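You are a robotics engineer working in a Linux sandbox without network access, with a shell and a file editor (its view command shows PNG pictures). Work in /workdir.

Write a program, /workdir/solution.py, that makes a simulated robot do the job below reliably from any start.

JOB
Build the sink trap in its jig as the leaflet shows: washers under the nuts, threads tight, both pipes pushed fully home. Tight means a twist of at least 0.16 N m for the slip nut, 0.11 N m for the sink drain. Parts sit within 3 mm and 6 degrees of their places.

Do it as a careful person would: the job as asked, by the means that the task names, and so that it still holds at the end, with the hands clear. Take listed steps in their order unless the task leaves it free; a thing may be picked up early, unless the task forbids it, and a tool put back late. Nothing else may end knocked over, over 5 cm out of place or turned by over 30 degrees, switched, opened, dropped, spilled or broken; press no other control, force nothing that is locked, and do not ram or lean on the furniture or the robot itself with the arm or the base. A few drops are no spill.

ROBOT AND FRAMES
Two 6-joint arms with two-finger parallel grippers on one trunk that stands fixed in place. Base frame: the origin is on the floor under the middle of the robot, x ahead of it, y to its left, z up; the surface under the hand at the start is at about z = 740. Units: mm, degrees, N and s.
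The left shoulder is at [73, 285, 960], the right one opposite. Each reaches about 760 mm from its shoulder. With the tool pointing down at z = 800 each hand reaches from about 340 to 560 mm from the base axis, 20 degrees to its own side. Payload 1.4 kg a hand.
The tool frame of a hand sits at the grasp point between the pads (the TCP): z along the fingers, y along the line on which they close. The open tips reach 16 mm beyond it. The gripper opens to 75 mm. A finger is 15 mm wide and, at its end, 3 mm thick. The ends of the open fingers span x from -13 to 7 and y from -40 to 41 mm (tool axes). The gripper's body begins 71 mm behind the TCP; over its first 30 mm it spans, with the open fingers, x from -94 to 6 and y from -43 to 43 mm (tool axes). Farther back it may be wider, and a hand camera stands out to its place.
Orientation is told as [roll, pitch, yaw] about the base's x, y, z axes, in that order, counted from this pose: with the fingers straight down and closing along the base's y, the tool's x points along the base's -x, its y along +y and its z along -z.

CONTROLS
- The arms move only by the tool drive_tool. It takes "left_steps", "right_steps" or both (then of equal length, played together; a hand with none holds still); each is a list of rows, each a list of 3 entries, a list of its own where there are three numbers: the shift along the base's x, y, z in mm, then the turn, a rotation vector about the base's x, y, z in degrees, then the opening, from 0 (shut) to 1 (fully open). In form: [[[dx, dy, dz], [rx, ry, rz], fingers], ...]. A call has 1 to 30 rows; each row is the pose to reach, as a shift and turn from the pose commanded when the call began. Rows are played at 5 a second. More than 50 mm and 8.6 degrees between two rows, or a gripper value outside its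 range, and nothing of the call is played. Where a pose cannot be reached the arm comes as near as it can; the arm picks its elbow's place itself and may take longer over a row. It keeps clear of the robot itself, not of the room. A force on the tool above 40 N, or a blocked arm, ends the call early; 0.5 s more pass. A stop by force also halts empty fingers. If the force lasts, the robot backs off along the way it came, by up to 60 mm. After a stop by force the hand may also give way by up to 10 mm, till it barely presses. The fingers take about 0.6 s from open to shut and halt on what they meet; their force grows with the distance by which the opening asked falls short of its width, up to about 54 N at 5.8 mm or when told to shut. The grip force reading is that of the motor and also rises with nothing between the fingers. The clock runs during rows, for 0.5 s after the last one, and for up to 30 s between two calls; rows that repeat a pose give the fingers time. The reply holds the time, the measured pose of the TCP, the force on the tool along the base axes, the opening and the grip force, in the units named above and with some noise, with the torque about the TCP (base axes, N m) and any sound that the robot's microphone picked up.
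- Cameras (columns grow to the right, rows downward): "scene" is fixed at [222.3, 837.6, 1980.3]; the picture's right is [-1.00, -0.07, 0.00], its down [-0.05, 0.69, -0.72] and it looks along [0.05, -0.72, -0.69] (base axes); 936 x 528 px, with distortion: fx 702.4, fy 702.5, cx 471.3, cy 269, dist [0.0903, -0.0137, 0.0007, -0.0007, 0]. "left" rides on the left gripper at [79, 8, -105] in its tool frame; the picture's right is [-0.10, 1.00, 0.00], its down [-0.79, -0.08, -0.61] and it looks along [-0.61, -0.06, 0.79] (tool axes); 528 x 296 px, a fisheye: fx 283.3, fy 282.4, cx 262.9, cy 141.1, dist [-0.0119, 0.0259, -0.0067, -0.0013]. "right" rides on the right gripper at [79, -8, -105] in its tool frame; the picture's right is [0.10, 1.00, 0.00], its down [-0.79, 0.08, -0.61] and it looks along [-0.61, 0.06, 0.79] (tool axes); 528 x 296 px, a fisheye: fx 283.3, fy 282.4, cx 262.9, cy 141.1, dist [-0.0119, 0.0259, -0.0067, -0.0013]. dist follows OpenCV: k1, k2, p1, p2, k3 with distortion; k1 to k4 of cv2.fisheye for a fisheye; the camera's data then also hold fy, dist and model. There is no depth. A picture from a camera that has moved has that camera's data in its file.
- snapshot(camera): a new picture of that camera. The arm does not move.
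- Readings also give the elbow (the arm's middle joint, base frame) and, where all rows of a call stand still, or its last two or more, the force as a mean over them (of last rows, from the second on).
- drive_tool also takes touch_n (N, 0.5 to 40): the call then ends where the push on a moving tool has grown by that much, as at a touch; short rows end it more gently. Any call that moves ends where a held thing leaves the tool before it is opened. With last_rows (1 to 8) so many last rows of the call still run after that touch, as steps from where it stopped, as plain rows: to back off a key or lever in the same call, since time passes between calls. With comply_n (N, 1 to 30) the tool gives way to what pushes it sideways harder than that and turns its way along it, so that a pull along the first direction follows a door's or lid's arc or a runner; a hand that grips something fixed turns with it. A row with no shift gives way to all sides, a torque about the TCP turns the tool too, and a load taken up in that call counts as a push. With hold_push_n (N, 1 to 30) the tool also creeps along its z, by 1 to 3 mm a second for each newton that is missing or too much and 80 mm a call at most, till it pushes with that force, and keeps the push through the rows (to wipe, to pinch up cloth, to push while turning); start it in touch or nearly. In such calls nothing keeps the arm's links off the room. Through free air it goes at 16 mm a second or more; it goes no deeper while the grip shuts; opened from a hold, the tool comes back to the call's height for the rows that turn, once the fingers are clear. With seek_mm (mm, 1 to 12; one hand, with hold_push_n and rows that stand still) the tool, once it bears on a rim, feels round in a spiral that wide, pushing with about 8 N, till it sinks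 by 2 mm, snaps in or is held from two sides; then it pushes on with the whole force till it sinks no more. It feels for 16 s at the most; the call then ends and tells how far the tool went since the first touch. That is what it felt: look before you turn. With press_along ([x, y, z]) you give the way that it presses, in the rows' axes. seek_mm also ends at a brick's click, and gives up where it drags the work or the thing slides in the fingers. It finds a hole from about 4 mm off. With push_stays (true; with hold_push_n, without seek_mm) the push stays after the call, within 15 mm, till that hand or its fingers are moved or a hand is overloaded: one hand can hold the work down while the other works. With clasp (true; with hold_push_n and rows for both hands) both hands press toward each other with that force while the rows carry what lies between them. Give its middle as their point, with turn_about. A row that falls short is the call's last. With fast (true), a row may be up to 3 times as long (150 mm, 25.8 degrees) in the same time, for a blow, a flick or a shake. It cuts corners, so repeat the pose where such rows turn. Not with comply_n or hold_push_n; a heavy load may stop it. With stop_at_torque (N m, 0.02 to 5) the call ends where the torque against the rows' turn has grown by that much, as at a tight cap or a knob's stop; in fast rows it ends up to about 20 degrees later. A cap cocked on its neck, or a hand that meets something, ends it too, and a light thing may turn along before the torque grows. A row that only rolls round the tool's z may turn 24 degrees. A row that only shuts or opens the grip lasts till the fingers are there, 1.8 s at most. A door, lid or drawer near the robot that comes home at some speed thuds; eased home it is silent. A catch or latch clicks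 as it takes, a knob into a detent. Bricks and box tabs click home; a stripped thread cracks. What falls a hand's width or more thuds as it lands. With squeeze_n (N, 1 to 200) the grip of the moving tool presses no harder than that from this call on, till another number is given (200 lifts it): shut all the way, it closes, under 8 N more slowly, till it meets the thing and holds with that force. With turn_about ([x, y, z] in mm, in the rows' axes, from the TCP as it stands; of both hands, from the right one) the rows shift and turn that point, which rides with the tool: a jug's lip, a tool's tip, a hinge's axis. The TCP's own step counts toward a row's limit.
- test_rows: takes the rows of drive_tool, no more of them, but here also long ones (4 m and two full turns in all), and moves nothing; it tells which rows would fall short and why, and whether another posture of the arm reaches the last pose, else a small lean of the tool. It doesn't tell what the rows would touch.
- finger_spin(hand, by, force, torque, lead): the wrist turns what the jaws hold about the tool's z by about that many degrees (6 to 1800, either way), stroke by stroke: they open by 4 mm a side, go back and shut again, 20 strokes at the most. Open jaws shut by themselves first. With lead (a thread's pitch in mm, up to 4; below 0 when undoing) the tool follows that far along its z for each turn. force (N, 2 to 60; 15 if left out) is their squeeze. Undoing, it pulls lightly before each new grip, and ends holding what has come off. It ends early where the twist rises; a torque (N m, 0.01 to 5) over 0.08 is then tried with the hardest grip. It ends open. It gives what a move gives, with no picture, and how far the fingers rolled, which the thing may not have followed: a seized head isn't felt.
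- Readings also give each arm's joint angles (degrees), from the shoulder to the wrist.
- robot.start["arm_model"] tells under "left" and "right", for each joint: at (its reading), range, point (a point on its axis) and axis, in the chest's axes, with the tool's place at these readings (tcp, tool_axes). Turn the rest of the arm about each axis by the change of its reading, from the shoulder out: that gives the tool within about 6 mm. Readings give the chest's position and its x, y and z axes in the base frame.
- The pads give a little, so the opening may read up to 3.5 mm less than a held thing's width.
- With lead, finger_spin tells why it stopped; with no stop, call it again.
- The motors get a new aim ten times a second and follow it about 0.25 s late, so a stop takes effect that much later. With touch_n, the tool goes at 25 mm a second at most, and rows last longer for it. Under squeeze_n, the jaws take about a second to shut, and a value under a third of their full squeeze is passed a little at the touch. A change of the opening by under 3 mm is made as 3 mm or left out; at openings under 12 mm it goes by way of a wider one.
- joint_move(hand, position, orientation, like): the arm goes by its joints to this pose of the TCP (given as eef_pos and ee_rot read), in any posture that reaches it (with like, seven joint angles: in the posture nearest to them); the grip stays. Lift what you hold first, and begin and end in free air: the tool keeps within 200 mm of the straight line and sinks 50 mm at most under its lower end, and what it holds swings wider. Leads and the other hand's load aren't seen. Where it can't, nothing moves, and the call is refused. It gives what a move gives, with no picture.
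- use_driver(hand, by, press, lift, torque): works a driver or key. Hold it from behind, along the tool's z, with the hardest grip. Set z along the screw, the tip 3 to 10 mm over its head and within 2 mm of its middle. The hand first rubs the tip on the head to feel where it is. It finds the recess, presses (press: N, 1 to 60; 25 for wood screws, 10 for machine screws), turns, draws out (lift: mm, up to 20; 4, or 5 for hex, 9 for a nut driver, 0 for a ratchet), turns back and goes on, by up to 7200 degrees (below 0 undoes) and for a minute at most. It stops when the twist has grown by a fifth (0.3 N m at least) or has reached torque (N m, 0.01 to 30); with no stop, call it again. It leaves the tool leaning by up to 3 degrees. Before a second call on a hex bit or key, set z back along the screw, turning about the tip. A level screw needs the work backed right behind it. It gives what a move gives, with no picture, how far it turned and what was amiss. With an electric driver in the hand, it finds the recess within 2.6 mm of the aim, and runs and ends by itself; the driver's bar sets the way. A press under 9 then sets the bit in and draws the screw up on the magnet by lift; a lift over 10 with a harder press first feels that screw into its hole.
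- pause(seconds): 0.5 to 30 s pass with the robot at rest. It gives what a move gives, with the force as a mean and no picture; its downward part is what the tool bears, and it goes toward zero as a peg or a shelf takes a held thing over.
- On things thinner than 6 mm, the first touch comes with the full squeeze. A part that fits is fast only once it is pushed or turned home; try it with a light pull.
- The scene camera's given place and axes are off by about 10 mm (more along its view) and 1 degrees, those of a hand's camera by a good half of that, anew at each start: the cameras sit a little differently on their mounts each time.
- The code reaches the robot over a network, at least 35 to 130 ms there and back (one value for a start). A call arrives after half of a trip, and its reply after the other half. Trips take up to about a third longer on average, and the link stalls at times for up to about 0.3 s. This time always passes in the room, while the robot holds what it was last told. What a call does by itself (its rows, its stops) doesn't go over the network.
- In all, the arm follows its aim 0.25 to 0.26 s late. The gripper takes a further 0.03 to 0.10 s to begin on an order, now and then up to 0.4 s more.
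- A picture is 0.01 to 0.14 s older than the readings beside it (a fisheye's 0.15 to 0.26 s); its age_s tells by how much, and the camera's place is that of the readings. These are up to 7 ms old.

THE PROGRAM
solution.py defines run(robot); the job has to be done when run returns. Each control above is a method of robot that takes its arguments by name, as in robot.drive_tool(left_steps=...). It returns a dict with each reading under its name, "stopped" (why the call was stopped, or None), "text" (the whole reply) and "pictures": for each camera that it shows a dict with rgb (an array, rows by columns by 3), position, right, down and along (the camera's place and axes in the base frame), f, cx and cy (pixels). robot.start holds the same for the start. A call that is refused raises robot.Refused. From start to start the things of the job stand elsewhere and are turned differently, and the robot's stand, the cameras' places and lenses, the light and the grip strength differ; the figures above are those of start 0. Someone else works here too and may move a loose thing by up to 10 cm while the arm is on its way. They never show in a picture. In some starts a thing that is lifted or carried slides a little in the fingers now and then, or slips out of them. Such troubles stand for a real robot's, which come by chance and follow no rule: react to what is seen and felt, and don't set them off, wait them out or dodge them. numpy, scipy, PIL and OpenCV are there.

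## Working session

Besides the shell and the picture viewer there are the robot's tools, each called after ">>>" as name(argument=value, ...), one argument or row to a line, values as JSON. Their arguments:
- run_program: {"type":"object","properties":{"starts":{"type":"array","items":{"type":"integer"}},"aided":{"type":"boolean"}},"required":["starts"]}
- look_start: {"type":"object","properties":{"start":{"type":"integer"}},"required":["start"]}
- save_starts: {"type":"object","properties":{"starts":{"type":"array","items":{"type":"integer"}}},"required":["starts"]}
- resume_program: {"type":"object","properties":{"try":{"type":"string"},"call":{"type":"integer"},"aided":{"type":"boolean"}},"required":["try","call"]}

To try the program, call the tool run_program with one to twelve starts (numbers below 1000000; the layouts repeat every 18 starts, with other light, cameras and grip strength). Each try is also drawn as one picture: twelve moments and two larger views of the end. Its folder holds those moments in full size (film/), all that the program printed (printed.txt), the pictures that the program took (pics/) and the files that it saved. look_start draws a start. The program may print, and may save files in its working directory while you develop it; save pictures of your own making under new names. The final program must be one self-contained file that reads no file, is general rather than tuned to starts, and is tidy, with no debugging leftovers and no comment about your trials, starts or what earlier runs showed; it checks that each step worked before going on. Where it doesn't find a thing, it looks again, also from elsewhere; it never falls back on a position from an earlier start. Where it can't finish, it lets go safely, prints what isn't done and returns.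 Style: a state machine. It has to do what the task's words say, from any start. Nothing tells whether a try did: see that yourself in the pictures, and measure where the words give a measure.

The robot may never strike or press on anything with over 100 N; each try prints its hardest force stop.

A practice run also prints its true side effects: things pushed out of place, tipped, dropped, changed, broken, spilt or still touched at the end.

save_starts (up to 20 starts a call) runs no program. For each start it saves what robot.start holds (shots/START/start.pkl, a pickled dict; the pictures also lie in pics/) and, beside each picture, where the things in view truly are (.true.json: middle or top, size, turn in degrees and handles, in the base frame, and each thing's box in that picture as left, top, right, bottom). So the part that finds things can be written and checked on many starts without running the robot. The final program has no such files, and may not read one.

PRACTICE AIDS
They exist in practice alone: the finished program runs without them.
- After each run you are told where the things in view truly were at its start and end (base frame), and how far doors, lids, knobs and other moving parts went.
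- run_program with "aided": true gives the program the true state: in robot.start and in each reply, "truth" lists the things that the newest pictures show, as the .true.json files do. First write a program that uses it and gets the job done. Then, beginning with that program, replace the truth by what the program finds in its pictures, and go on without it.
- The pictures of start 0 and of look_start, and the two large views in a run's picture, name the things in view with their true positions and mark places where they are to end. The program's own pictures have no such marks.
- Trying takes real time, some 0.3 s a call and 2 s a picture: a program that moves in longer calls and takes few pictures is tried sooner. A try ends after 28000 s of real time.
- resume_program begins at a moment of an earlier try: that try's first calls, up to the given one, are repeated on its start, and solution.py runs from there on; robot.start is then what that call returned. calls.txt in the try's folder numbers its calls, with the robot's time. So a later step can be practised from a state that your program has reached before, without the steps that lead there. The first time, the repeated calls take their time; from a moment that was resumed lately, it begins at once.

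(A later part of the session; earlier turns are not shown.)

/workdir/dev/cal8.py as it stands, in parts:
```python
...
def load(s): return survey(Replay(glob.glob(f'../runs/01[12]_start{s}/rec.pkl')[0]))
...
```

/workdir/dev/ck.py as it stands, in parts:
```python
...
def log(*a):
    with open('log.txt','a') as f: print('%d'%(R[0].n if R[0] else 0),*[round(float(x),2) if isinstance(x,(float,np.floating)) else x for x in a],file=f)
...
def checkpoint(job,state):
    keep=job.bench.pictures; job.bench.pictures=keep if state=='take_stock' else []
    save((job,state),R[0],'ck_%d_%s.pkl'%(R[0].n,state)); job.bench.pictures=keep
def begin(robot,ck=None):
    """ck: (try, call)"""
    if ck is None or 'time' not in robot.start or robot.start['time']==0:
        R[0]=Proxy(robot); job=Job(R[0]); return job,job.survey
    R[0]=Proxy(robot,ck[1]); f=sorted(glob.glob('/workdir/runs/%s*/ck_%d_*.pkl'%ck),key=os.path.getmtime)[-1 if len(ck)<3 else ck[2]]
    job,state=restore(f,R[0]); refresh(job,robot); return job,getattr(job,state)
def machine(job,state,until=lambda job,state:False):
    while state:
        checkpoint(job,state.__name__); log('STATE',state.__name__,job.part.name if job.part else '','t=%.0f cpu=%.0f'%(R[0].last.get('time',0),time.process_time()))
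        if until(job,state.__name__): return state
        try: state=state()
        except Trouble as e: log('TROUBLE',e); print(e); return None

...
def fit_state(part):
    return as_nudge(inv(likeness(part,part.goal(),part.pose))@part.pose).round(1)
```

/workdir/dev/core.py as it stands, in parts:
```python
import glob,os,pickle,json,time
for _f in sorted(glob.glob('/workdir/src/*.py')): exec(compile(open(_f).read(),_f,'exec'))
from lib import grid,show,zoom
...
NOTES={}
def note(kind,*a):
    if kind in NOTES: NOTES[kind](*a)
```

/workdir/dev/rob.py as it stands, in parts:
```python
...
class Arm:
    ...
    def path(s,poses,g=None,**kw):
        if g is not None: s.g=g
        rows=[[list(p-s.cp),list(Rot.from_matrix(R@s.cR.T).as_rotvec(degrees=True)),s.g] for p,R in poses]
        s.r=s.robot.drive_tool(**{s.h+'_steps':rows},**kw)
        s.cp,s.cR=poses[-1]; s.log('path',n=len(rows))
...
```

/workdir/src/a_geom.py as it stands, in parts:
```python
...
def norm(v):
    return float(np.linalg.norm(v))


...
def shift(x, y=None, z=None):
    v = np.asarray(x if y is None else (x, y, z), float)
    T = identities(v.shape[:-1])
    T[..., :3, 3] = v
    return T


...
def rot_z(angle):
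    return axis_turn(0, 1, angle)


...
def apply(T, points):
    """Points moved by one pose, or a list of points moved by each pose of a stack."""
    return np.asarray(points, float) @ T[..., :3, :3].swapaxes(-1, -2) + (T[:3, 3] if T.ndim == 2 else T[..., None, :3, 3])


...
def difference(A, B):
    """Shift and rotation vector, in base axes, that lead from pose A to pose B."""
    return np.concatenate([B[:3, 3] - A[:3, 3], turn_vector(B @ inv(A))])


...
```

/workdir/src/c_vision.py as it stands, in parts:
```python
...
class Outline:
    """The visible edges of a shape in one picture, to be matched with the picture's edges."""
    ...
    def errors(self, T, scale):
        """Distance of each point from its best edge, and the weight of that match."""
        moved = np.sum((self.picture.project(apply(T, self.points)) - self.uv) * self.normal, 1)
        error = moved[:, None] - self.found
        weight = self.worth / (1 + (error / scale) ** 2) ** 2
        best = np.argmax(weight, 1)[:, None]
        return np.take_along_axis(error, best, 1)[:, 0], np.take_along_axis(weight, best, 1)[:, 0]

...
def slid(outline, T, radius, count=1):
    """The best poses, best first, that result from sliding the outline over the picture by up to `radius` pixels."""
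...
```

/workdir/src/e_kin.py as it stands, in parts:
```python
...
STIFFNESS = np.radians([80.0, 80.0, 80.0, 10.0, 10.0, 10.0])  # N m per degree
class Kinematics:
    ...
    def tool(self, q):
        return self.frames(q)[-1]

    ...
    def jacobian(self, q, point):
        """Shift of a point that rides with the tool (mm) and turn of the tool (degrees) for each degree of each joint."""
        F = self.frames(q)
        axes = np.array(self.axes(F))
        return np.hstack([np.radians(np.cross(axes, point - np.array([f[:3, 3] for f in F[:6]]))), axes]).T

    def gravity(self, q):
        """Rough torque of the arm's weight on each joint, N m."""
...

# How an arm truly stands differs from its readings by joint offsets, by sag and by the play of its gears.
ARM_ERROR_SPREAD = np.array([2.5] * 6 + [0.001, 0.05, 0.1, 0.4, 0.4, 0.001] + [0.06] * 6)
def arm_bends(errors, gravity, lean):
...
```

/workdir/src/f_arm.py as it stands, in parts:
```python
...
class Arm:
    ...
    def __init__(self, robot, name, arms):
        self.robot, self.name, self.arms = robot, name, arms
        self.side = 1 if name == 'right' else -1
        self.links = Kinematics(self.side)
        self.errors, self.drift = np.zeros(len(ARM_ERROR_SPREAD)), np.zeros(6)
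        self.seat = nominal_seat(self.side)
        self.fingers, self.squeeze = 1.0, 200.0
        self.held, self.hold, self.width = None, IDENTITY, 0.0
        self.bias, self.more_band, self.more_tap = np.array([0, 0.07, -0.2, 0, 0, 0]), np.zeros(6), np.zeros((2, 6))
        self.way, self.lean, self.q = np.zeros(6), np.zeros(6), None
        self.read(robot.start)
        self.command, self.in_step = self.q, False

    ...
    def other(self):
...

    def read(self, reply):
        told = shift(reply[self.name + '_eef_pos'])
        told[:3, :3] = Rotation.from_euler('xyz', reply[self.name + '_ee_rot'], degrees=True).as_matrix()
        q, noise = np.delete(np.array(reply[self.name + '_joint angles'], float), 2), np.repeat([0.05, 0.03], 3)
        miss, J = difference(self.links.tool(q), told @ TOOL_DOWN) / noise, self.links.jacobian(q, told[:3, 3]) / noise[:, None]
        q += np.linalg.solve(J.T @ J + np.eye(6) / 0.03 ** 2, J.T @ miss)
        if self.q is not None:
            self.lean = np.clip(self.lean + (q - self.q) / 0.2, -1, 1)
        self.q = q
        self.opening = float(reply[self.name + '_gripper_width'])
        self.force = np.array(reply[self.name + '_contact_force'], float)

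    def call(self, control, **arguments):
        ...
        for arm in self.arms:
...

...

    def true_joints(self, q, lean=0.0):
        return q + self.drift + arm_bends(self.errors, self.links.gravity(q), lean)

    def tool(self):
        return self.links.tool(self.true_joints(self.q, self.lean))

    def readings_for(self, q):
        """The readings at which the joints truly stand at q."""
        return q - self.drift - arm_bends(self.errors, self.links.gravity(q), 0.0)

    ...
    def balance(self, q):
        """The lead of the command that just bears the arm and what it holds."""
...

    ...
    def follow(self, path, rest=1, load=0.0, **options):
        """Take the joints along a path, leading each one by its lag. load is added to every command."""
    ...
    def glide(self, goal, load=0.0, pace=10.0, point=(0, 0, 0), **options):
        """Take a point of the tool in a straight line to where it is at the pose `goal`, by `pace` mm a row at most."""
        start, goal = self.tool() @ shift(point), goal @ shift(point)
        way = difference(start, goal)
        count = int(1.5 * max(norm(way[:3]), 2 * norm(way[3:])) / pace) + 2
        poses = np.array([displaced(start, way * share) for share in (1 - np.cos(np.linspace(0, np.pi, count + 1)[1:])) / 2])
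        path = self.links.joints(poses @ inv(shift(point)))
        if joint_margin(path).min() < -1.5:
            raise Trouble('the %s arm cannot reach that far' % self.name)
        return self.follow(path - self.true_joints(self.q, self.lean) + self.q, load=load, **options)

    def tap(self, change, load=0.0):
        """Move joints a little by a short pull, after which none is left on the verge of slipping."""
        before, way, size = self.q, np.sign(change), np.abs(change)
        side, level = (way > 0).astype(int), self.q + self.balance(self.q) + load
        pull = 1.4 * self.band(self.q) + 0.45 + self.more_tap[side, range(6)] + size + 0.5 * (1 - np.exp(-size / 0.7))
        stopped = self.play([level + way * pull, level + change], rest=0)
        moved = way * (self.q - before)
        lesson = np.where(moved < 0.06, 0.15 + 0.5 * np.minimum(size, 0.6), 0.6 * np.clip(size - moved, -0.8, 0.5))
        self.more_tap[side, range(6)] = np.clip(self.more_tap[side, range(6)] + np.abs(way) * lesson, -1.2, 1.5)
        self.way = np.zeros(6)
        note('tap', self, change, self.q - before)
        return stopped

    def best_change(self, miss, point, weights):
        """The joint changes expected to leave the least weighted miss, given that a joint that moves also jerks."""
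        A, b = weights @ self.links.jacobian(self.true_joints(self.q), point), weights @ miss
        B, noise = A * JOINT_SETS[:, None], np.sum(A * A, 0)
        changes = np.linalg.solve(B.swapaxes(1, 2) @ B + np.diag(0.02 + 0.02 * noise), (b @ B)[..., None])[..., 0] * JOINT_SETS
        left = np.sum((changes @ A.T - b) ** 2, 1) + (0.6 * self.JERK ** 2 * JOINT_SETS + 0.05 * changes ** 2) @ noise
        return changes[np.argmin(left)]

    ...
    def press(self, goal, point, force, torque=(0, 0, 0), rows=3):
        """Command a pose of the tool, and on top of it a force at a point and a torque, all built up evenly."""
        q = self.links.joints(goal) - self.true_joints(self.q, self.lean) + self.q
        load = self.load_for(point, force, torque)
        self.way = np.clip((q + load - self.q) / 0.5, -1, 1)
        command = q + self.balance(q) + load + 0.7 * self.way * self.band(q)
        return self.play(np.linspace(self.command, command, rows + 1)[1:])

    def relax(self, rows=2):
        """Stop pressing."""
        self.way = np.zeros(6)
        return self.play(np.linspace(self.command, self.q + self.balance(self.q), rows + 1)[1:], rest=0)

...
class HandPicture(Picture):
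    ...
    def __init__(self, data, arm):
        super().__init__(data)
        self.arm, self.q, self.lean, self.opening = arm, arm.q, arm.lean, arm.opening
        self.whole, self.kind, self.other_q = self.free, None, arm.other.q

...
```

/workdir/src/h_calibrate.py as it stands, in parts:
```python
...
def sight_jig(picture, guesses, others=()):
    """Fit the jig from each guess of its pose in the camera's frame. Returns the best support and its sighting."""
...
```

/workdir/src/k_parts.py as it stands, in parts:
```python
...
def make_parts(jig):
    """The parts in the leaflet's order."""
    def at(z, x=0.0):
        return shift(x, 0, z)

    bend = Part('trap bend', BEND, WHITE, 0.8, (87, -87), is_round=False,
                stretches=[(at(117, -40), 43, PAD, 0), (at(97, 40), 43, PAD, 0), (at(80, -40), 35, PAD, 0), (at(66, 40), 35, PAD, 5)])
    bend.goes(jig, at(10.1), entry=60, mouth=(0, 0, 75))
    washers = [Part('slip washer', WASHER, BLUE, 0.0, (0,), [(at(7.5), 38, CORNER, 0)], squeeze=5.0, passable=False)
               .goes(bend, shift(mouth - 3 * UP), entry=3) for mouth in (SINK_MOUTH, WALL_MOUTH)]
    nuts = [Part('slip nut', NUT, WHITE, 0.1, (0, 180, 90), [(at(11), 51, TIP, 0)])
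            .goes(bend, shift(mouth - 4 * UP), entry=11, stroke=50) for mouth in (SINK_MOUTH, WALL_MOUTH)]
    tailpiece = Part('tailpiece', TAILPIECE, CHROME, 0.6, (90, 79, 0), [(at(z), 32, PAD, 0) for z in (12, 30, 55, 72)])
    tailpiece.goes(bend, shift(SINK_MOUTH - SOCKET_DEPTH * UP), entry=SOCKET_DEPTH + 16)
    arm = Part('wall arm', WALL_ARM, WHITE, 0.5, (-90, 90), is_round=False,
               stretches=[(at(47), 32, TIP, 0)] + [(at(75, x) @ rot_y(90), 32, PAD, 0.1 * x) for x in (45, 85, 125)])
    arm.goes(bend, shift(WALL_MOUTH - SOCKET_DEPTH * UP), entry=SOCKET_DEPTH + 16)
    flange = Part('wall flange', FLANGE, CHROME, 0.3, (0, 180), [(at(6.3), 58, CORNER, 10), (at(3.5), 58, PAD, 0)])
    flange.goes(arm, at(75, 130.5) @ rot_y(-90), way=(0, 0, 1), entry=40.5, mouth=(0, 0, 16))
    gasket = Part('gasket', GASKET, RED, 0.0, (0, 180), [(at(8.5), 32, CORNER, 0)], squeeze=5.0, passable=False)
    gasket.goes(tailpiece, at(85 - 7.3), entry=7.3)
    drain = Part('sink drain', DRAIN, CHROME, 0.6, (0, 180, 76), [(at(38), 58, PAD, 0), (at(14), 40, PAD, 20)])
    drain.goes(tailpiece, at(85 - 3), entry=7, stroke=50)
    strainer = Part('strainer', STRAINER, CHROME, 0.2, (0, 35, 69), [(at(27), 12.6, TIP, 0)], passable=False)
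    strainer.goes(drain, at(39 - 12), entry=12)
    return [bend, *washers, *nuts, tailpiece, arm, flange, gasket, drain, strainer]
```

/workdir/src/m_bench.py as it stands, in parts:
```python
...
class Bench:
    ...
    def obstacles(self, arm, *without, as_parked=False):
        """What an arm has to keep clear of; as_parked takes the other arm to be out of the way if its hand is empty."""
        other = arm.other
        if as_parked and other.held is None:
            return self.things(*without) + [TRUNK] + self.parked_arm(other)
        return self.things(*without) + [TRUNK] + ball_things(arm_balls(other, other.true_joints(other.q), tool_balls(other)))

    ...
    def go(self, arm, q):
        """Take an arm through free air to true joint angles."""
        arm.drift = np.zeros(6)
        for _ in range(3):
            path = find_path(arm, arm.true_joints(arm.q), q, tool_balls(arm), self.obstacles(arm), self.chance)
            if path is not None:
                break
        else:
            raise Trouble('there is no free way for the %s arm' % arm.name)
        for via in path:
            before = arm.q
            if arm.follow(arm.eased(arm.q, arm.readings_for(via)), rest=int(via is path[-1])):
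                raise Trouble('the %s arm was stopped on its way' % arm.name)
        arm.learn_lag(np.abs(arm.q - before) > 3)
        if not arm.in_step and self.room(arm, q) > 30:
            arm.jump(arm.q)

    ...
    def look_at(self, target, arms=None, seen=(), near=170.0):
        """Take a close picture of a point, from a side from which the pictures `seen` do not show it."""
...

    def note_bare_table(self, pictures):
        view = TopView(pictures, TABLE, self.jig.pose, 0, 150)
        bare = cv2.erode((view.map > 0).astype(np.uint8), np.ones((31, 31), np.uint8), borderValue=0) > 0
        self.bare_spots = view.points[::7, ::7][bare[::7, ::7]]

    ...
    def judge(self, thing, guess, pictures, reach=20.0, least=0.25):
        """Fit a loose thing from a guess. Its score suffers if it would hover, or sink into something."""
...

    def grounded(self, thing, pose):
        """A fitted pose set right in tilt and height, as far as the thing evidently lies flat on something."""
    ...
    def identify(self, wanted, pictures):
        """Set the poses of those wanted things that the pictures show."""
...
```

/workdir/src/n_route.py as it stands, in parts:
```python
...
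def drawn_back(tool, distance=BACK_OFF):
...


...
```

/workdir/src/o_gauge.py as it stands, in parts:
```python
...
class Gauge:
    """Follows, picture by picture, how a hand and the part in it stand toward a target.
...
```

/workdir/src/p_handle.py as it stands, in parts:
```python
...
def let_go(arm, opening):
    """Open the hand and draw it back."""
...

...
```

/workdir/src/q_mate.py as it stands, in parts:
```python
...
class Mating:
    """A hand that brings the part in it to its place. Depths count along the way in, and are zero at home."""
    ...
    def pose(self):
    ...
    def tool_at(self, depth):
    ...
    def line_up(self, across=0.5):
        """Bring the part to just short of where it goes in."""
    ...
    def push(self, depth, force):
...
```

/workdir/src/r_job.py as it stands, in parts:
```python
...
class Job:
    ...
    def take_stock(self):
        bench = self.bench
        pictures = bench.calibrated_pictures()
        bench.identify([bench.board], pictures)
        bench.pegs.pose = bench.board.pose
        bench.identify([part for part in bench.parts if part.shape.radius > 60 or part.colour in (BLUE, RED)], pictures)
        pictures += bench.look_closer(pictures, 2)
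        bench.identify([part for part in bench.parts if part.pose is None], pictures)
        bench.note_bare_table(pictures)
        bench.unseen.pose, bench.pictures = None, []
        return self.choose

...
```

View /workdir/dev/v.png

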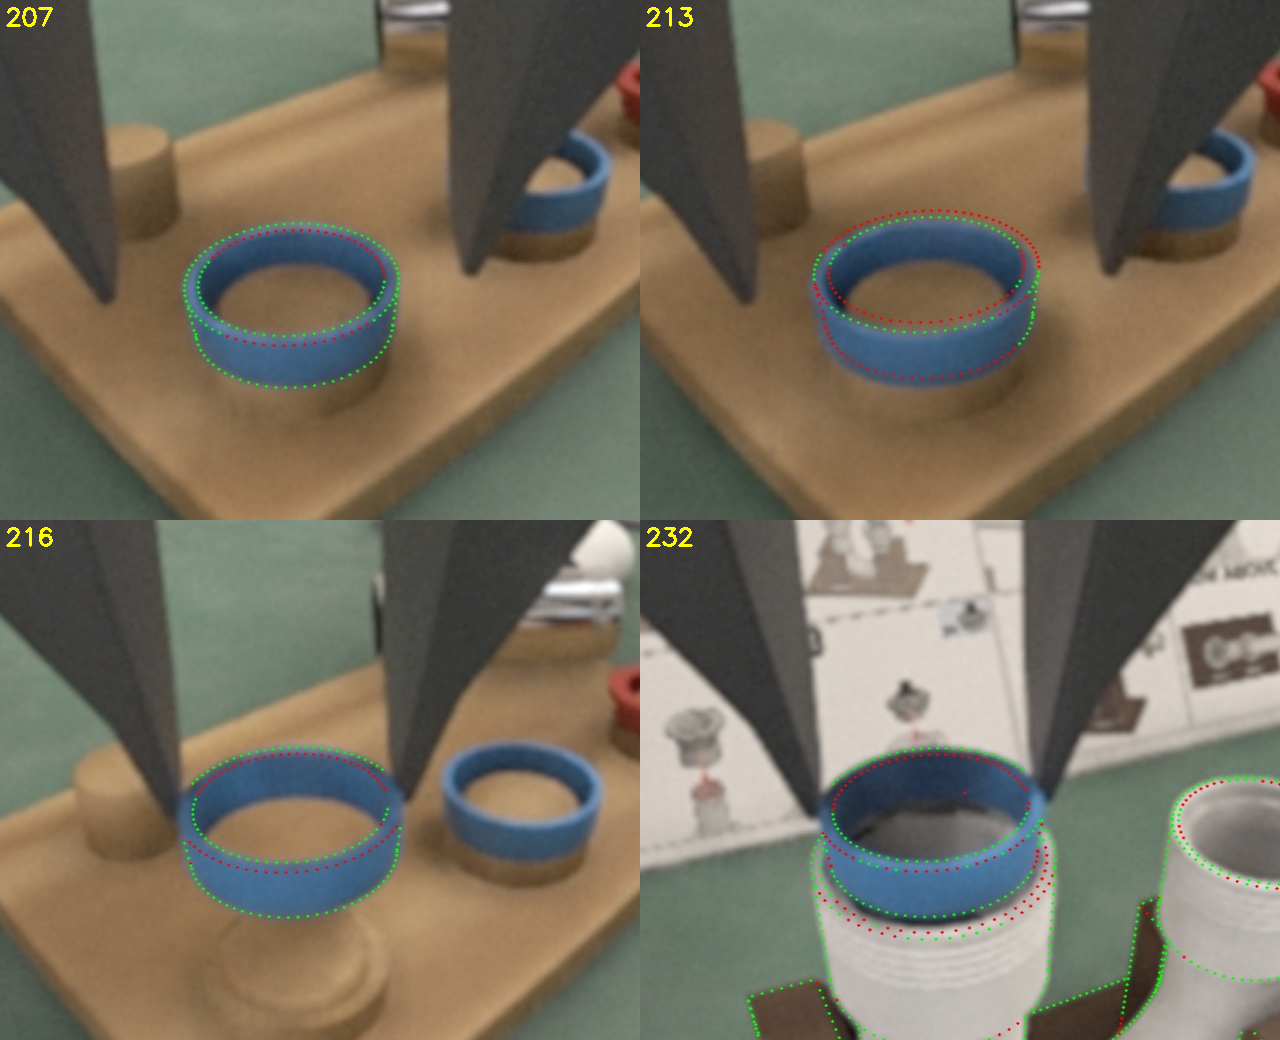

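```bash
cd /workdir; cat > solution.py <<'E'
import sys; sys.path.insert(0,'/workdir/dev')
from ck import *
def run(robot):
    job,state=begin(robot,('018_start2',161))
    b=job.bench; a=b.arms[0]; b.go(b.arms[1],PARKED)
    b.look_at(b.jig.middle,[a],near=150); log(a.q); D=[]
    def look():
        p=a.look(); T=inv(p.pose)@b.jig.pose; sup,s=sight_jig(p,[(U,((8,6,4),(3,2))) for U in slid(Outline(p,JIG,T,spacing=5),T,15,1)])
        return b.jig.pose@inv(s.T)@inv(a.seat),s.T
    for j in range(6):
        q0=a.q; T0,_=look(); J=a.links.jacobian(a.q,b.jig.middle); out=[]
        for s in (1,1,1,-1,-1,-1,-1,-1,1,1,1,1):
            a.tap(np.eye(6)[j]*s*.45); T,_=look()
            # motion of the camera seen at the jig, less what the readings tell
            M=a.links.tool(a.q)@inv(a.links.tool(q0)); N=T@inv(T0); e=apply(N,b.jig.middle)-apply(M,b.jig.middle); r=difference(M,N)[3:]
            w=np.array([1,1,1,3,3,3.]); out.append((a.q[j]-q0[j],(J[:,j]*w**2)@np.append(e,r)/np.sum((J[:,j]*w)**2),norm(e)))
        log('j',j+1,'\n',np.array(out).T.round(2))
E
```

```text
(no output)
```

>>> resume_program(
  try="018_start2",
  call=161,
)

```text
start 2: the program ran to its end; ended at 443 s after 154 calls; force stops 0; side effects: tr bend is still touched; picture: runs/024_start2/film.png
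truly, at the start (base frame, mm): trap bend middle [585.0, 273.0, 760.0], turned -93.0 degrees; slip washer middle [383.0, -86.0, 767.0], turned -103.0 degrees; slip washer middle [367.0, -154.0, 767.0], turned -103.0 degrees; wall flange middle [596.0, 476.0, 748.0], turned -172.0 degrees; tailpiece gasket middle [351.0, -222.0, 767.0], turned -103.0 degrees; drain strainer middle [622.0, 54.0, 757.0], turned 138.0 degrees; slip nut middle [485.0, 388.0, 750.0], turned -85.0 degrees; slip nut middle [417.0, 575.0, 750.0], turned -92.0 degrees; chrome tailpiece middle [421.0, -256.0, 770.0], turned 168.0 degrees; wall arm middle [493.0, -395.0, 756.0], turned -5.0 degrees; sink drain middle [724.0, 393.0, 759.0], turned 127.0 degrees; peg board middle [400.0, -167.0, 757.0], turned -103.0 degrees
truly, at the end (base frame, mm): trap bend middle [325.0, -413.0, 1030.0], turned -150.0 degrees; slip washer middle [383.0, -86.0, 767.0], turned -103.0 degrees; slip washer middle [367.0, -154.0, 767.0], turned -103.0 degrees; wall flange middle [596.0, 476.0, 748.0], turned -172.0 degrees; tailpiece gasket middle [351.0, -222.0, 767.0], turned -103.0 degrees; drain strainer middle [622.0, 54.0, 757.0], turned 138.0 degrees; slip nut middle [485.0, 388.0, 750.0], turned -85.0 degrees; slip nut middle [417.0, 575.0, 750.0], turned -92.0 degrees; chrome tailpiece middle [421.0, -256.0, 770.0], turned 168.0 degrees; wall arm middle [493.0, -395.0, 756.0], turned -5.0 degrees; sink drain middle [724.0, 393.0, 759.0], turned 127.0 degrees; peg board middle [400.0, -167.0, 757.0], turned -103.0 degrees; trap leaflet middle [807.0, -9.0, 873.0], turned -92.0 degrees
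```

```bash
cd /workdir; cat runs/024*/log.txt
```

```text
165 [27.33 34.88 88.77 39.18 95.09 35.96]
190 j 1 
 [[ 0.56  1.03  1.68  1.23  0.84  0.29 -0.2  -0.66 -0.23  0.17  0.66  1.19]
 [ 0.22  0.13  0.19  0.14  0.15  0.09  0.1   0.12  0.15  0.12  0.06  0.14]
 [ 2.04  1.25  1.74  1.27  1.38  0.9   1.04  1.09  1.41  1.19  0.67  1.28]]
215 j 2 
 [[ 0.87  1.58  2.1   1.91  1.47  1.05  0.51  0.19  0.67  1.24  1.52  1.89]
 [ 0.01 -0.04  0.01  0.01  0.01  0.03  0.    0.    0.01 -0.01  0.02 -0.  ]
 [ 0.57  0.54  0.43  0.25  0.25  0.38  0.16  0.02  0.49  0.37  0.43  0.49]]
240 j 3 
 [[ 0.81  1.29  1.46  0.41 -0.43 -0.91 -1.23 -1.54 -1.3  -1.01 -0.72 -0.29]
 [ 0.01  0.01 -0.    0.01  0.01  0.01  0.03  0.06 -0.01 -0.01  0.02 -0.01]
 [ 0.24  0.94  1.5   1.87  1.43  1.17  1.18  1.24  0.37  0.63  0.77  0.62]]
265 j 4 
 [[ 0.51  1.04  1.64  1.38  0.87  0.29 -0.4  -0.79 -0.1   0.24  0.96  1.28]
 [ 0.07  0.04  0.04  0.09  0.05  0.04  0.05  0.08  0.05  0.01  0.05 -0.01]
 [ 0.4   0.51  0.28  0.6   0.48  0.36  0.35  0.78  0.53  0.12  0.59  0.62]]
290 j 5 
 [[ 0.62  1.2   1.67  0.91  0.23 -0.34 -1.02 -1.48 -0.89 -0.6  -0.18  0.14]
 [ 0.09  0.06 -0.02 -0.13 -0.06 -0.04 -0.04  0.07  0.09  0.14  0.07  0.02]
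 [ 0.53  0.47  0.27  0.77  0.49  0.38  0.59  0.45  0.53  0.72  0.41  0.3 ]]
315 j 6 
 [[ 0.45  1.02  1.37  0.66  0.17 -0.39 -1.01 -1.42 -0.73 -0.33  0.17  0.47]
 [ 0.09  0.12  0.1   0.04  0.08  0.13  0.12  0.1   0.04  0.01  0.1   0.12]
 [ 0.47  0.55  0.67  0.39  0.59  1.2   0.8   0.6   0.55  0.54  0.65  0.65]]
```

```bash
cd /workdir; python - <<'E'
import json,glob
for f in sorted(glob.glob('runs/023*/pics/*.json')):
    if 'true' not in f: print(f.split('/')[-1][:-5],json.load(open(f)).get('age_s'),end='; ')
E
sed -n 203,216p runs/023*/calls.txt | tr '\n' ';'
python - <<'E'
p='/workdir/src/f_arm.py'; s=open(p).read()
s=s.replace("self.errors, self.drift = np.zeros(len(ARM_ERROR_SPREAD)), np.zeros(6)","self.errors, self.drift, self.strain = np.zeros(len(ARM_ERROR_SPREAD)), np.zeros(6), np.zeros(6)")
s=s.replace("return q + self.drift + arm_bends(self.errors, self.links.gravity(q), lean)","return q + self.drift + arm_bends(self.errors, self.links.gravity(q) - self.strain, lean)")
s=s.replace("return q - self.drift - arm_bends(self.errors, self.links.gravity(q), 0.0)","return 2 * q - self.true_joints(q)")
open(p,'w').write(s)
p='/workdir/src/r_job.py'; s=open(p).read()
s=s.replace('''        bench.identify([bench.board], pictures)
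        bench.pegs.pose = bench.board.pose
''','''        bench.find_board(pictures)
''')
open(p,'w').write(s)
p='/workdir/src/m_bench.py'; s=open(p).read()
s=s.replace('''    def note_bare_table''','''    def find_board(self, pictures):
        """Find the peg board, whose pegs face the same way as the jig's labels."""
        self.identify([self.board], pictures)
        if self.board.pose is not None:
            self.pegs.pose = self.board.pose @ rot_z(0 if self.board.pose[:3, 0] @ self.jig.pose[:3, 0] > 0 else 180)

    def note_bare_table''')
open(p,'w').write(s)
E
cat > solution.py <<'E'
import sys; sys.path.insert(0,'/workdir/dev')
from ck import *
def run(robot):
    job,state=begin(robot,('018_start2',161))
    b=job.bench; a=job.move.arm; part=job.part
    b.pegs.pose = b.board.pose @ rot_z(0 if b.board.pose[:3, 0] @ b.jig.pose[:3, 0] > 0 else 180)
    for p in b.parts[1:3]+[b.parts[8]]: p.pose=b.grounded(p,shift(0,0,762-p.pose[2,3])@p.pose)
    m=Mating(b,part,job.move); m.line_up(0.8)
    for d in (-30,-5):
        a.glide(m.tool_at(d),pace=5)
    for F in (5,10): m.push(1,F); log((STIFFNESS*(a.command-a.q-a.balance(a.q))).round(1))
    Q=a.q; p=a.look(); T=inv(p.pose)@b.jig.pose; sup,s=sight_jig(p,[(U,((8,6,4),(3,2))) for U in slid(Outline(p,JIG,T,spacing=5),T,15,1)])
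    log('flex',np.linalg.solve(a.links.jacobian(a.q,p.tool[:3,3]),difference(p.tool,b.jig.pose@inv(s.T)@inv(a.seat))).round(2),a.errors[6:12])
    a.relax(); m.look()
    part.pose=m.pose(); part.fitted=True
    let_go(a,job.move.opening); g=Gauge(b,a,part,3*SEATED); g.look(); log(fit_state(part))
    def tap(a,ch,got):
        log('   ask',ch.round(2),'got',got.round(2),a.tool()[:3,3].round(1),a.force)
        p=a.look(); s,T=b.judge(job.part,job.part.pose,[p]) if not a.held else (0,job.part.pose); log('      seen',s,apply(T,(0,0,5)).round(1))
    NOTES['tap']=tap
    machine(job,job.choose,lambda j,s:s=='place')
E
```

```text
200_right 0.226; 204_right 0.229; 214_right 0.246; 219_right 0.234; 221_right 0.222; 223_right 0.24; 225_right 0.226; 230_right 0.247; 232_right 0.243; 235_right 0.218; 242_left 0.242; 244_left 0.229; 246_left 0.232; 252_left 0.225; 255_left 0.228; 258_left 0.221; 265_left 0.217; 272_left 0.228; 203 409.4 s snapshot;204 411.1 s drive_tool;205 411.1 s snapshot;206 412.6 s drive_tool;207 412.7 s snapshot;208 413.8 s drive_tool;209 414.7 s drive_tool;210 415.7 s drive_tool;211 416.6 s drive_tool;212 417.6 s drive_tool;213 417.6 s snapshot;214 420.5 s drive_tool;215 422.5 s drive_tool;216 422.5 s snapshot;
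```

>>> resume_program(
  try="018_start2",
  call=161,
)

```text
start 2: the program crashed; ended at 406 s after 38 calls; force stops 0; side effects: none; picture: runs/025_start2/film.png
truly, at the start (base frame, mm): trap bend middle [585.0, 273.0, 760.0], turned -93.0 degrees; slip washer middle [383.0, -86.0, 767.0], turned -103.0 degrees; slip washer middle [367.0, -154.0, 767.0], turned -103.0 degrees; wall flange middle [596.0, 476.0, 748.0], turned -172.0 degrees; tailpiece gasket middle [351.0, -222.0, 767.0], turned -103.0 degrees; drain strainer middle [622.0, 54.0, 757.0], turned 138.0 degrees; slip nut middle [485.0, 388.0, 750.0], turned -85.0 degrees; slip nut middle [417.0, 575.0, 750.0], turned -92.0 degrees; chrome tailpiece middle [421.0, -256.0, 770.0], turned 168.0 degrees; wall arm middle [493.0, -395.0, 756.0], turned -5.0 degrees; sink drain middle [724.0, 393.0, 759.0], turned 127.0 degrees; peg board middle [400.0, -167.0, 757.0], turned -103.0 degrees
truly, at the end (base frame, mm): trap bend middle [510.0, 75.0, 817.0], turned -90.0 degrees; slip washer middle [383.0, -86.0, 767.0], turned -103.0 degrees; slip washer middle [367.0, -154.0, 767.0], turned -103.0 degrees; wall flange middle [596.0, 476.0, 748.0], turned -172.0 degrees; tailpiece gasket middle [351.0, -222.0, 767.0], turned -103.0 degrees; drain strainer middle [622.0, 54.0, 757.0], turned 138.0 degrees; slip nut middle [485.0, 388.0, 750.0], turned -85.0 degrees; slip nut middle [417.0, 575.0, 750.0], turned -92.0 degrees; chrome tailpiece middle [421.0, -256.0, 770.0], turned 168.0 degrees; wall arm middle [493.0, -395.0, 756.0], turned -5.0 degrees; sink drain middle [724.0, 393.0, 759.0], turned 127.0 degrees; peg board middle [400.0, -167.0, 757.0], turned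 -103.0 degrees; trap leaflet middle [807.0, -9.0, 873.0], turned -92.0 degrees
Traceback (most recent call last):
  File "solution.py", line 21, in run
    machine(job,job.choose,lambda j,s:s=='place')
    ~~~~~~~^^^^^^^^^^^^^^^^^^^^^^^^^^^^^^^^^^^^^^
  File "/workdir/dev/ck.py", line 50, in machine
    try: state=state()
               ~~~~~^^
  File "/workdir/src/r_job.py", line 49, in handle
    {'pick': pick, 'pass': hand_over, 'put': put}[self.move.kind](self.bench, self.part, self.move)
    ~~~~~~~~~~~~~~~~~~~~~~~~~~~~~~~~~~~~~~~~~~~~~~~~~~~~~~~~~~~~~^^^^^^^^^^^^^^^^^^^^^^^^^^^^^^^^^^
  File "/workdir/src/p_handle.py", line 79, in pick
    reach_in(bench, part, move, planned, LOOSE)
    ~~~~~~~~^^^^^^^^^^^^^^^^^^^^^^^^^^^^^^^^^^^
  File "/workdir/src/p_handle.py", line 37, in reach_in
    arm.settle(goal(), aim)
    ~~~~~~~~~~^^^^^^^^^^^^^
  File "/workdir/src/f_arm.py", line 191, in settle
    if self.tap(change):
       ~~~~~~~~^^^^^^^^
  File "/workdir/src/f_arm.py", line 170, in tap
    note('tap', self, change, self.q - before)
    ~~~~^^^^^^^^^^^^^^^^^^^^^^^^^^^^^^^^^^^^^^
  File "/workdir/dev/core.py", line 47, in note
    if kind in NOTES: NOTES[kind](*a)
                      ~~~~~~~~~~~^^^^
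  File "solution.py", line 19, in tap
    p=a.look(); s,T=b.judge(job.part,job.part.pose,[p]) if not a.held else (0,job.part.pose); log('      seen',s,apply(T,(0,0,5)).round(1))
                    ~~~~~~~^^^^^^^^^^^^^^^^^^^^^^^^^^^^
  File "/workdir/src/m_bench.py", line 232, in judge
    score, pose = locate(thing, guess, pictures, [other for other in others if other is not self.pegs], reach, least)
                  ~~~~~~^^^^^^^^^^^^^^^^^^^^^^^^^^^^^^^^^^^^^^^^^^^^^^^^^^^^^^^^^^^^^^^^^^^^^^^^^^^^^^^^^^^^^^^^^^^^^
  File "/workdir/src/i_find.py", line 162, in locate
    match, judged, T = silhouette_match(p, thing, inv(p.pose) @ guess, in_camera(p, others), reach)
                       ~~~~~~~~~~~~~~~~^^^^^^^^^^^^^^^^^^^^^^^^^^^^^^^^^^^^^^^^^^^^^^^^^^^^^^^^^^^^
  File "/workdir/src/i_find.py", line 142, in silhouette_match
    known = sample((picture.kind != UNKNOWN).astype(np.float32), picture.project(grid))
                   ^^^^^^^^^^^^^^^^^^^^^^^^^^^^^^^^
AttributeError: 'bool' object has no attribute 'astype'
```

```bash
cd /workdir; tail -n +9 runs/025*/log.txt
```

```text
180    push 1.0 5 depth -0.0 side 2.8 tilt 0.7 F [1. 1. 8.] w 42.0
180 [-0.   4.5  3.2  0.4  0.1 -0.1]
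181    push 1.0 10 depth 1.4 side 3.9 tilt 1.0 F [ 1.  1. 14.] w 42.0
181 [-0.1  7.3  4.6  1.   0.2 -0.2]
182 flex [ 0.11 -0.34  0.29 -0.73  0.01  0.07] [ 0.    0.02  0.08  0.37 -0.41  0.  ]
184   gauge r jig 0.88/573 bend 0.85/282 drift [ 0.1  0.   0.  -0.2  0.  -0. ] tgt [ 0.  0.  0. -0.  0.  0.] hold [ 0.2 -0.   0.   0.1 -0.1  0.1]
184    look depth -1.5 side 1.0 tilt 0.4 F [-2. -0.  0.] w 42.0
187   gauge r jig 0.91/469 bend 0.83/312 drift [-0.1  0.   0.   0.   0.   0. ] tgt [-0.3  0.3  0.3 -0.6 -0.2 -0.2]
187 [ 1.6 -0.4  1.8  0.4 -0.9 -0.2]
187 STATE choose trap bend t=384 cpu=2
187 STATE plan slip washer t=384 cpu=2
187 PLAN slip washer pick l z15 t22 j3=77 o22 | place l z15 t23 j3=71 o22
187 STATE handle slip washer t=384 cpu=2
193   spotted slip washer 0.75 [-1.4 -1.1  1.9 -0.9 -0.1  0. ]
195   gauge l washer 0.76/169 drift [-0. -0. -0. -0. -0.  0.] tgt [-0.   0.  -0.   0.3 -0.1  0. ]
197   gauge l washer 0.78/181 drift [ 0.  0.  0.  0. -0.  0.] tgt [ 0.3 -0.1 -0.  -0.1 -0.2 -0. ]
198    ask [ 0.    0.91  0.   -1.47 -0.41  0.  ] got [-0.19  1.52  0.02 -1.48 -0.65  0.  ] [385.2 -84.5 779.4] [-0.1 -0.4  0. ]
```

```bash
cd /workdir; sed -i 's/p=a.look(); s,T=b.judge/p=b.look(a); s,T=b.judge/' solution.py
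```

```text
(no output)
```

>>> resume_program(
  try="018_start2",
  call=161,
)

```text
start 2: the program ran to its end; ended at 413 s after 44 calls; force stops 0; side effects: tr washer0 is still touched; picture: runs/026_start2/film.png
truly, at the start (base frame, mm): trap bend middle [585.0, 273.0, 760.0], turned -93.0 degrees; slip washer middle [383.0, -86.0, 767.0], turned -103.0 degrees; slip washer middle [367.0, -154.0, 767.0], turned -103.0 degrees; wall flange middle [596.0, 476.0, 748.0], turned -172.0 degrees; tailpiece gasket middle [351.0, -222.0, 767.0], turned -103.0 degrees; drain strainer middle [622.0, 54.0, 757.0], turned 138.0 degrees; slip nut middle [485.0, 388.0, 750.0], turned -85.0 degrees; slip nut middle [417.0, 575.0, 750.0], turned -92.0 degrees; chrome tailpiece middle [421.0, -256.0, 770.0], turned 168.0 degrees; wall arm middle [493.0, -395.0, 756.0], turned -5.0 degrees; sink drain middle [724.0, 393.0, 759.0], turned 127.0 degrees; peg board middle [400.0, -167.0, 757.0], turned -103.0 degrees
truly, at the end (base frame, mm): trap bend middle [510.0, 75.0, 817.0], turned -90.0 degrees; slip washer middle [382.0, -87.0, 793.0], turned -103.0 degrees; slip washer middle [367.0, -154.0, 767.0], turned -103.0 degrees; wall flange middle [596.0, 476.0, 748.0], turned -172.0 degrees; tailpiece gasket middle [351.0, -222.0, 767.0], turned -103.0 degrees; drain strainer middle [622.0, 54.0, 757.0], turned 138.0 degrees; slip nut middle [485.0, 388.0, 750.0], turned -85.0 degrees; slip nut middle [417.0, 575.0, 750.0], turned -92.0 degrees; chrome tailpiece middle [421.0, -256.0, 770.0], turned -132.0 degrees; wall arm middle [493.0, -395.0, 756.0], turned -5.0 degrees; sink drain middle [724.0, 393.0, 759.0], turned 127.0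 degrees; peg board middle [400.0, -167.0, 757.0], turned -103.0 degrees; trap leaflet middle [807.0, -9.0, 873.0], turned -92.0 degrees
```

```bash
cd /workdir; tail -n +20 runs/026*/log.txt
```

```text
191   spotted slip washer 0.77 [-1.4 -0.3  1.5 -0.9 -0.   0. ]
193   gauge l washer 0.76/169 drift [-0.  0.  0. -0.  0. -0.] tgt [-0.6 -0.2  0.   0.   0.  -0. ]
195   gauge l washer 0.77/180 drift [ 0. -0. -0.  0. -0.  0.] tgt [ 0.2 -0.1 -0.   0.1 -0.2  0. ]
196    ask [ 0.    0.9   0.   -1.48 -0.25  0.  ] got [-0.04  1.58  0.08 -1.52 -0.51 -0.02] [383.8 -84.2 778.3] [ 1.8 -1.6 -1.9]
197       seen 0.75 [387.2 -86.5 768.7]
198    ask [ 0.   -0.65  0.   -0.13  0.15 -0.14] got [-0.09 -0.79 -0.04 -0.16  0.4  -0.37] [386.7 -85.2 783.5] [-0.7  0.1 -0.3]
199       seen 0.77 [386.3 -85.7 766.9]
200    ask [ 0.    0.    0.    0.   -0.32  0.09] got [-0.03  0.05 -0.02 -0.03 -0.42  0.32] [386.  -86.  783.4] [-0.1  1.  -0.3]
201       seen 0.76 [387.1 -85.4 766.8]
202   gauge l washer 0.39/189 drift [ 0. -0. -0. -0. -0.  0.] tgt [ 0.4  0.2 -0.1  0.4  0.1 -0. ]
202   reached 0.84 [ 0.1  0.5  0.1  1.3 -0.5  0. ]
203   closed 36.8 38 8.6
205   gauge l washer 0.61/158 drift [0. 0. 0. 0. 0. 0.] hold [ 1.1 -0.   1.6 -0.1  0.1  0.1]
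205 STATE plan slip washer t=413 cpu=3
205 PLAN slip washer place l z17 t24 j3=72 o22
205 STATE place slip washer t=413 cpu=3
```

```bash
cd /workdir; cat > solution.py <<'E'
import sys; sys.path.insert(0,'/workdir/dev')
from ck import *
def run(robot):
    job,state=begin(robot,('018_start2',161))
    b=job.bench; a=b.arms[0]; b.go(b.arms[1],PARKED)
    b.look_at(b.jig.middle,[a],near=190); log(a.q); D=[]
    def look():
        p=a.look(); T=inv(p.pose)@b.jig.pose; sup,s=sight_jig(p,[(U,((8,6,4),(3,2))) for U in slid(Outline(p,JIG,T,spacing=5),T,15,1)])
        return apply(p.pose@s.T,JIG.middle)-b.jig.middle
    def probe(what):
        q=a.q; e=[look()]
        for k in range(2): a.call('pause',seconds=.5); e.append(look())
        log(what,*np.round(e,1),(a.q-q).round(2))
    for rep in range(2):
        for d in (14,14,-14,-14):
            a.glide(drawn_back(a.tool(),d)); probe('glide %d'%d)
    for s in (-1,-1,1,1):
        a.tap(np.array([0,1.,0,-1.4,0,0])*s); probe('tap %d'%s)
    for s in (-1,1):
        a.tap(np.array([.7,0,0,0,0,0])*s); probe('tap j1 %d'%s)
E
```

```text
(no output)
```

>>> resume_program(
  try="018_start2",
  call=161,
)

```text
start 2: the program ran to its end; ended at 417 s after 88 calls; force stops 0; side effects: tr bend is still touched; picture: runs/027_start2/film.png
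truly, at the start (base frame, mm): trap bend middle [585.0, 273.0, 760.0], turned -93.0 degrees; slip washer middle [383.0, -86.0, 767.0], turned -103.0 degrees; slip washer middle [367.0, -154.0, 767.0], turned -103.0 degrees; wall flange middle [596.0, 476.0, 748.0], turned -172.0 degrees; tailpiece gasket middle [351.0, -222.0, 767.0], turned -103.0 degrees; drain strainer middle [622.0, 54.0, 757.0], turned 138.0 degrees; slip nut middle [485.0, 388.0, 750.0], turned -85.0 degrees; slip nut middle [417.0, 575.0, 750.0], turned -92.0 degrees; chrome tailpiece middle [421.0, -256.0, 770.0], turned 168.0 degrees; wall arm middle [493.0, -395.0, 756.0], turned -5.0 degrees; sink drain middle [724.0, 393.0, 759.0], turned 127.0 degrees; peg board middle [400.0, -167.0, 757.0], turned -103.0 degrees
truly, at the end (base frame, mm): trap bend middle [324.0, -413.0, 1029.0], turned -150.0 degrees; slip washer middle [383.0, -86.0, 767.0], turned -103.0 degrees; slip washer middle [367.0, -154.0, 767.0], turned -103.0 degrees; wall flange middle [596.0, 476.0, 748.0], turned -172.0 degrees; tailpiece gasket middle [351.0, -222.0, 767.0], turned -103.0 degrees; drain strainer middle [622.0, 54.0, 757.0], turned 138.0 degrees; slip nut middle [485.0, 388.0, 750.0], turned -85.0 degrees; slip nut middle [417.0, 575.0, 750.0], turned -92.0 degrees; chrome tailpiece middle [421.0, -256.0, 770.0], turned 168.0 degrees; wall arm middle [493.0, -395.0, 756.0], turned -5.0 degrees; sink drain middle [724.0, 393.0, 759.0], turned 127.0 degrees; peg board middle [400.0, -167.0, 757.0], turned -103.0 degrees; trap leaflet middle [807.0, -9.0, 873.0], turned -92.0 degrees
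```

```bash
cd /workdir; cat runs/027*/log.txt
```

```text
165 [27.16 32.53 91.18 38.89 93.91 38.62]
171 glide 14 [-0.5 -0.4 -0.4] [-0.4 -0.4 -0.3] [-0.4 -0.4 -0.4] [ 0.03 -0.04 -0.04  0.01  0.03  0.  ]
177 glide 14 [-1.  -0.6 -0.1] [-0.5 -0.6 -0. ] [-0.4 -0.5 -0.1] [ 0.03 -0.04 -0.02 -0.    0.04  0.05]
183 glide -14 [0.2 0.7 0.2] [0.2 0.5 0.9] [0.3 0.6 0.8] [ 0.    0.07  0.08 -0.05  0.02 -0.13]
189 glide -14 [ 0.5 -0.3  0.9] [ 0.2 -0.2  0.8] [ 0.2 -0.2  0.8] [-0.03  0.04  0.02  0.   -0.03 -0.  ]
195 glide 14 [-0.9 -0.7 -0.3] [-0.6 -0.9 -0.2] [-0.6 -1.  -0.3] [ 0.01 -0.01 -0.07  0.03 -0.04  0.01]
201 glide 14 [-1.1 -1.  -0.4] [-0.7 -1.1 -0.3] [-0.7 -1.  -0.4] [ 0.01  0.01 -0.09  0.1  -0.    0.01]
207 glide -14 [0.2 0.  0.6] [ 0.2 -0.1  0.9] [ 0.3 -0.1  0.9] [-0.01  0.11  0.04 -0.05  0.   -0.04]
213 glide -14 [ 1.3 -0.3  1.2] [ 0.5 -0.   1. ] [ 0.6 -0.   1. ] [-0.01  0.02  0.04 -0.06  0.   -0.  ]
219 tap -1 [ 0.7 -0.6 -0.1] [ 0.6 -0.5 -0.2] [ 0.6 -0.5 -0.2] [-0.01  0.02 -0.06  0.03  0.   -0.01]
225 tap -1 [ 0.6 -0.6  0.1] [ 0.6 -0.6  0.1] [ 0.5 -0.6  0.2] [-0.01  0.01 -0.01 -0.01  0.   -0.  ]
231 tap 1 [ 0.3 -0.9  1.6] [ 0.3 -0.9  1.6] [ 0.3 -0.9  1.5] [-0.01 -0.01 -0.01  0.    0.   -0.  ]
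237 tap 1 [ 0.  -1.1  1.1] [-0.  -1.1  1.1] [-0.  -1.1  1.1] [-0.   -0.02  0.01 -0.01  0.   -0.  ]
243 tap j1 -1 [-0.4 -1.7  1. ] [-0.4 -1.6  0.9] [-0.4 -1.5  0.9] [-0.02 -0.   -0.02 -0.   -0.01 -0.06]
249 tap j1 1 [0.8 1.3 0.9] [0.8 1.3 0.9] [0.8 1.3 0.9] [-0.01  0.   -0.02 -0.01  0.   -0.  ]
```

```bash
cd /workdir; python - <<'E'
p='src/e_kin.py'; s=open(p).read()
a=s.index("# How an arm truly stands")
s=s[:a]+'''# How an arm truly stands differs from its readings by joint offsets, by the give of its gears under the
# motors' torque, and by their play.
ARM_ERROR_SPREAD = np.array([2.5] * 6 + [0.02, 0.03, 0.04, 0.3, 0.3, 0.2] + [0.08, 0.02, 0.02, 0.05, 0.06, 0.06])


def arm_bends(errors, gravity, lead):
    give, play = errors[6:12] + [0.06, 0.06, 0.06, 0.5, 0.5, 0.5], errors[12:] + [0.08, 0, 0, 0, 0.02, 0.02]
    torque = gravity - [0, 9, 5, 0, 0, 0] - STIFFNESS * lead
    return errors[:6] + give * torque - play * np.clip(lead / [0.25, 1.2, 0.8, 0.7, 0.7, 0.5], -1, 1)
'''
open(p,'w').write(s)
p='src/f_arm.py'; s=open(p).read()
s=s.replace("self.errors, self.drift, self.strain = np.zeros(len(ARM_ERROR_SPREAD)), np.zeros(6), np.zeros(6)","self.errors, self.drift = np.zeros(len(ARM_ERROR_SPREAD)), np.zeros(6)")
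s=s.replace("self.way, self.lean, self.q = np.zeros(6), np.zeros(6), None","self.way = np.zeros(6)")
s=s.replace('''        q += np.linalg.solve(J.T @ J + np.eye(6) / 0.03 ** 2, J.T @ miss)
        if self.q is not None:
            self.lean = np.clip(self.lean + (q - self.q) / 0.2, -1, 1)
        self.q = q
''','''        self.q = q + np.linalg.solve(J.T @ J + np.eye(6) / 0.03 ** 2, J.T @ miss)
''')
a=s.index("    def true_joints"); b=s.index("    def readings_for")
s=s[:a]+'''    def true_joints(self, q, lead=0.0):
        return q + self.drift + arm_bends(self.errors, self.links.gravity(q), lead)

    def joints(self):
        """How the joints truly stand now."""
        return self.true_joints(self.q, self.command - self.q)

    def tool(self):
        return self.links.tool(self.joints())

'''+s[b:]
s=s.replace("return 2 * q - self.true_joints(q)","return 2 * q - self.true_joints(q, self.balance(q))")
s=s.replace("path = self.links.joints(poses @ inv(shift(point)))","path = self.links.joints(poses @ inv(shift(point))) - self.joints() + self.readings_for(self.joints())")
s=s.replace("self.follow(path - self.true_joints(self.q, self.lean) + self.q, load","self.follow(path, load")
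s=s.replace("q = self.links.joints(goal) - self.true_joints(self.q, self.lean) + self.q","q = self.links.joints(goal) - self.joints() + self.q")
s=s.replace('''        before, way, size = self.q, np.sign(change), np.abs(change)
        side, level = (way > 0).astype(int), self.q + self.balance(self.q) + load
''','''        before, way, size = self.joints(), np.sign(change), np.abs(change)
        side, level = (way > 0).astype(int), self.readings_for(before) + self.balance(self.q) + load
''')
s=s.replace("moved = way * (self.q - before)","moved = way * (self.joints() - before)").replace("note('tap', self, change, self.q - before)","note('tap', self, change, self.joints() - before)")
s=s.replace("self.q + self.balance(self.q), rows + 1","self.readings_for(self.joints()) + self.balance(self.q), rows + 1")
s=s.replace("self.arm, self.q, self.lean, self.opening = arm, arm.q, arm.lean, arm.opening","self.arm, self.q, self.lead, self.opening = arm, arm.q, arm.command - arm.q, arm.opening")
s=s.replace("self.true_joints(self.q, self.lean)","self.true_joints(self.q, self.lead)").replace("true_joints(self.q, self.lean)","true_joints(self.q, self.lead)")
s=s.replace("self.links.jacobian(self.true_joints(self.q), point)","self.links.jacobian(self.joints(), point)")
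open(p,'w').write(s)
import glob
for p in glob.glob('src/*.py'):
    s=open(p).read()
    if p[4] in 'ho': s=s.replace('.lean','.lead').replace("'lean'","'lead'").replace(' lean',' lead')
    s=s.replace('arm.true_joints(arm.q)','arm.joints()').replace('other.true_joints(other.q)','other.joints()')
    open(p,'w').write(s)
E
grep -n "lean" src/*.py; sed -i 's/bend.goes(jig, at(10.1)/bend.goes(jig, at(11.7)/' src/k_parts.py
cat > solution.py <<'E'
import sys; sys.path.insert(0,'/workdir/dev')
from ck import *
def place(job):
    b=job.bench; a=job.move.arm; part=job.part
    m=Mating(b,part,job.move); m.line_up(0.8 if part.shape is BEND else .5)
    if part.shape is BEND:
        for d in (-30,-5): a.glide(m.tool_at(d),pace=5)
        for F in (5,10): m.push(1,F)
        m.look(); a.relax(); m.look()
        part.pose=m.pose(); part.fitted=True
        let_go(a,job.move.opening); g=Gauge(b,a,part,3*SEATED); g.look(); log(fit_state(part))
        return job.choose
    job.m=m; checkpoint(job,'place')
    for d,F in ((0,0),(1,0),(2,0),(2,2),(3,3),(4,5),(5,8)): m.push(d,F); m.look()
    a.relax(); m.look()
    part.pose=m.pose(); part.fitted=True
    let_go(a,job.move.opening); g=Gauge(b,a,part,3*SEATED); g.look(); log(fit_state(part))
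Job.place=place
def run(robot):
    job,state=begin(robot)
    machine(job,state)
    for a in job.bench.arms: log(a.errors.reshape(3,6),a.bias,a.more_band,a.more_tap)
E
```

```text
src/j_space.py:121:    """Orientation of a tool that leans from straight down toward an azimuth."""
src/k_parts.py:18:        leans = np.arange(-180.0, 180.0, 7.5 if is_round else 15.0)
src/k_parts.py:19:        turns = outward(*[a.ravel() for a in np.meshgrid([0.0] if is_round else np.arange(0.0, 360.0, 15.0), leans)])
```

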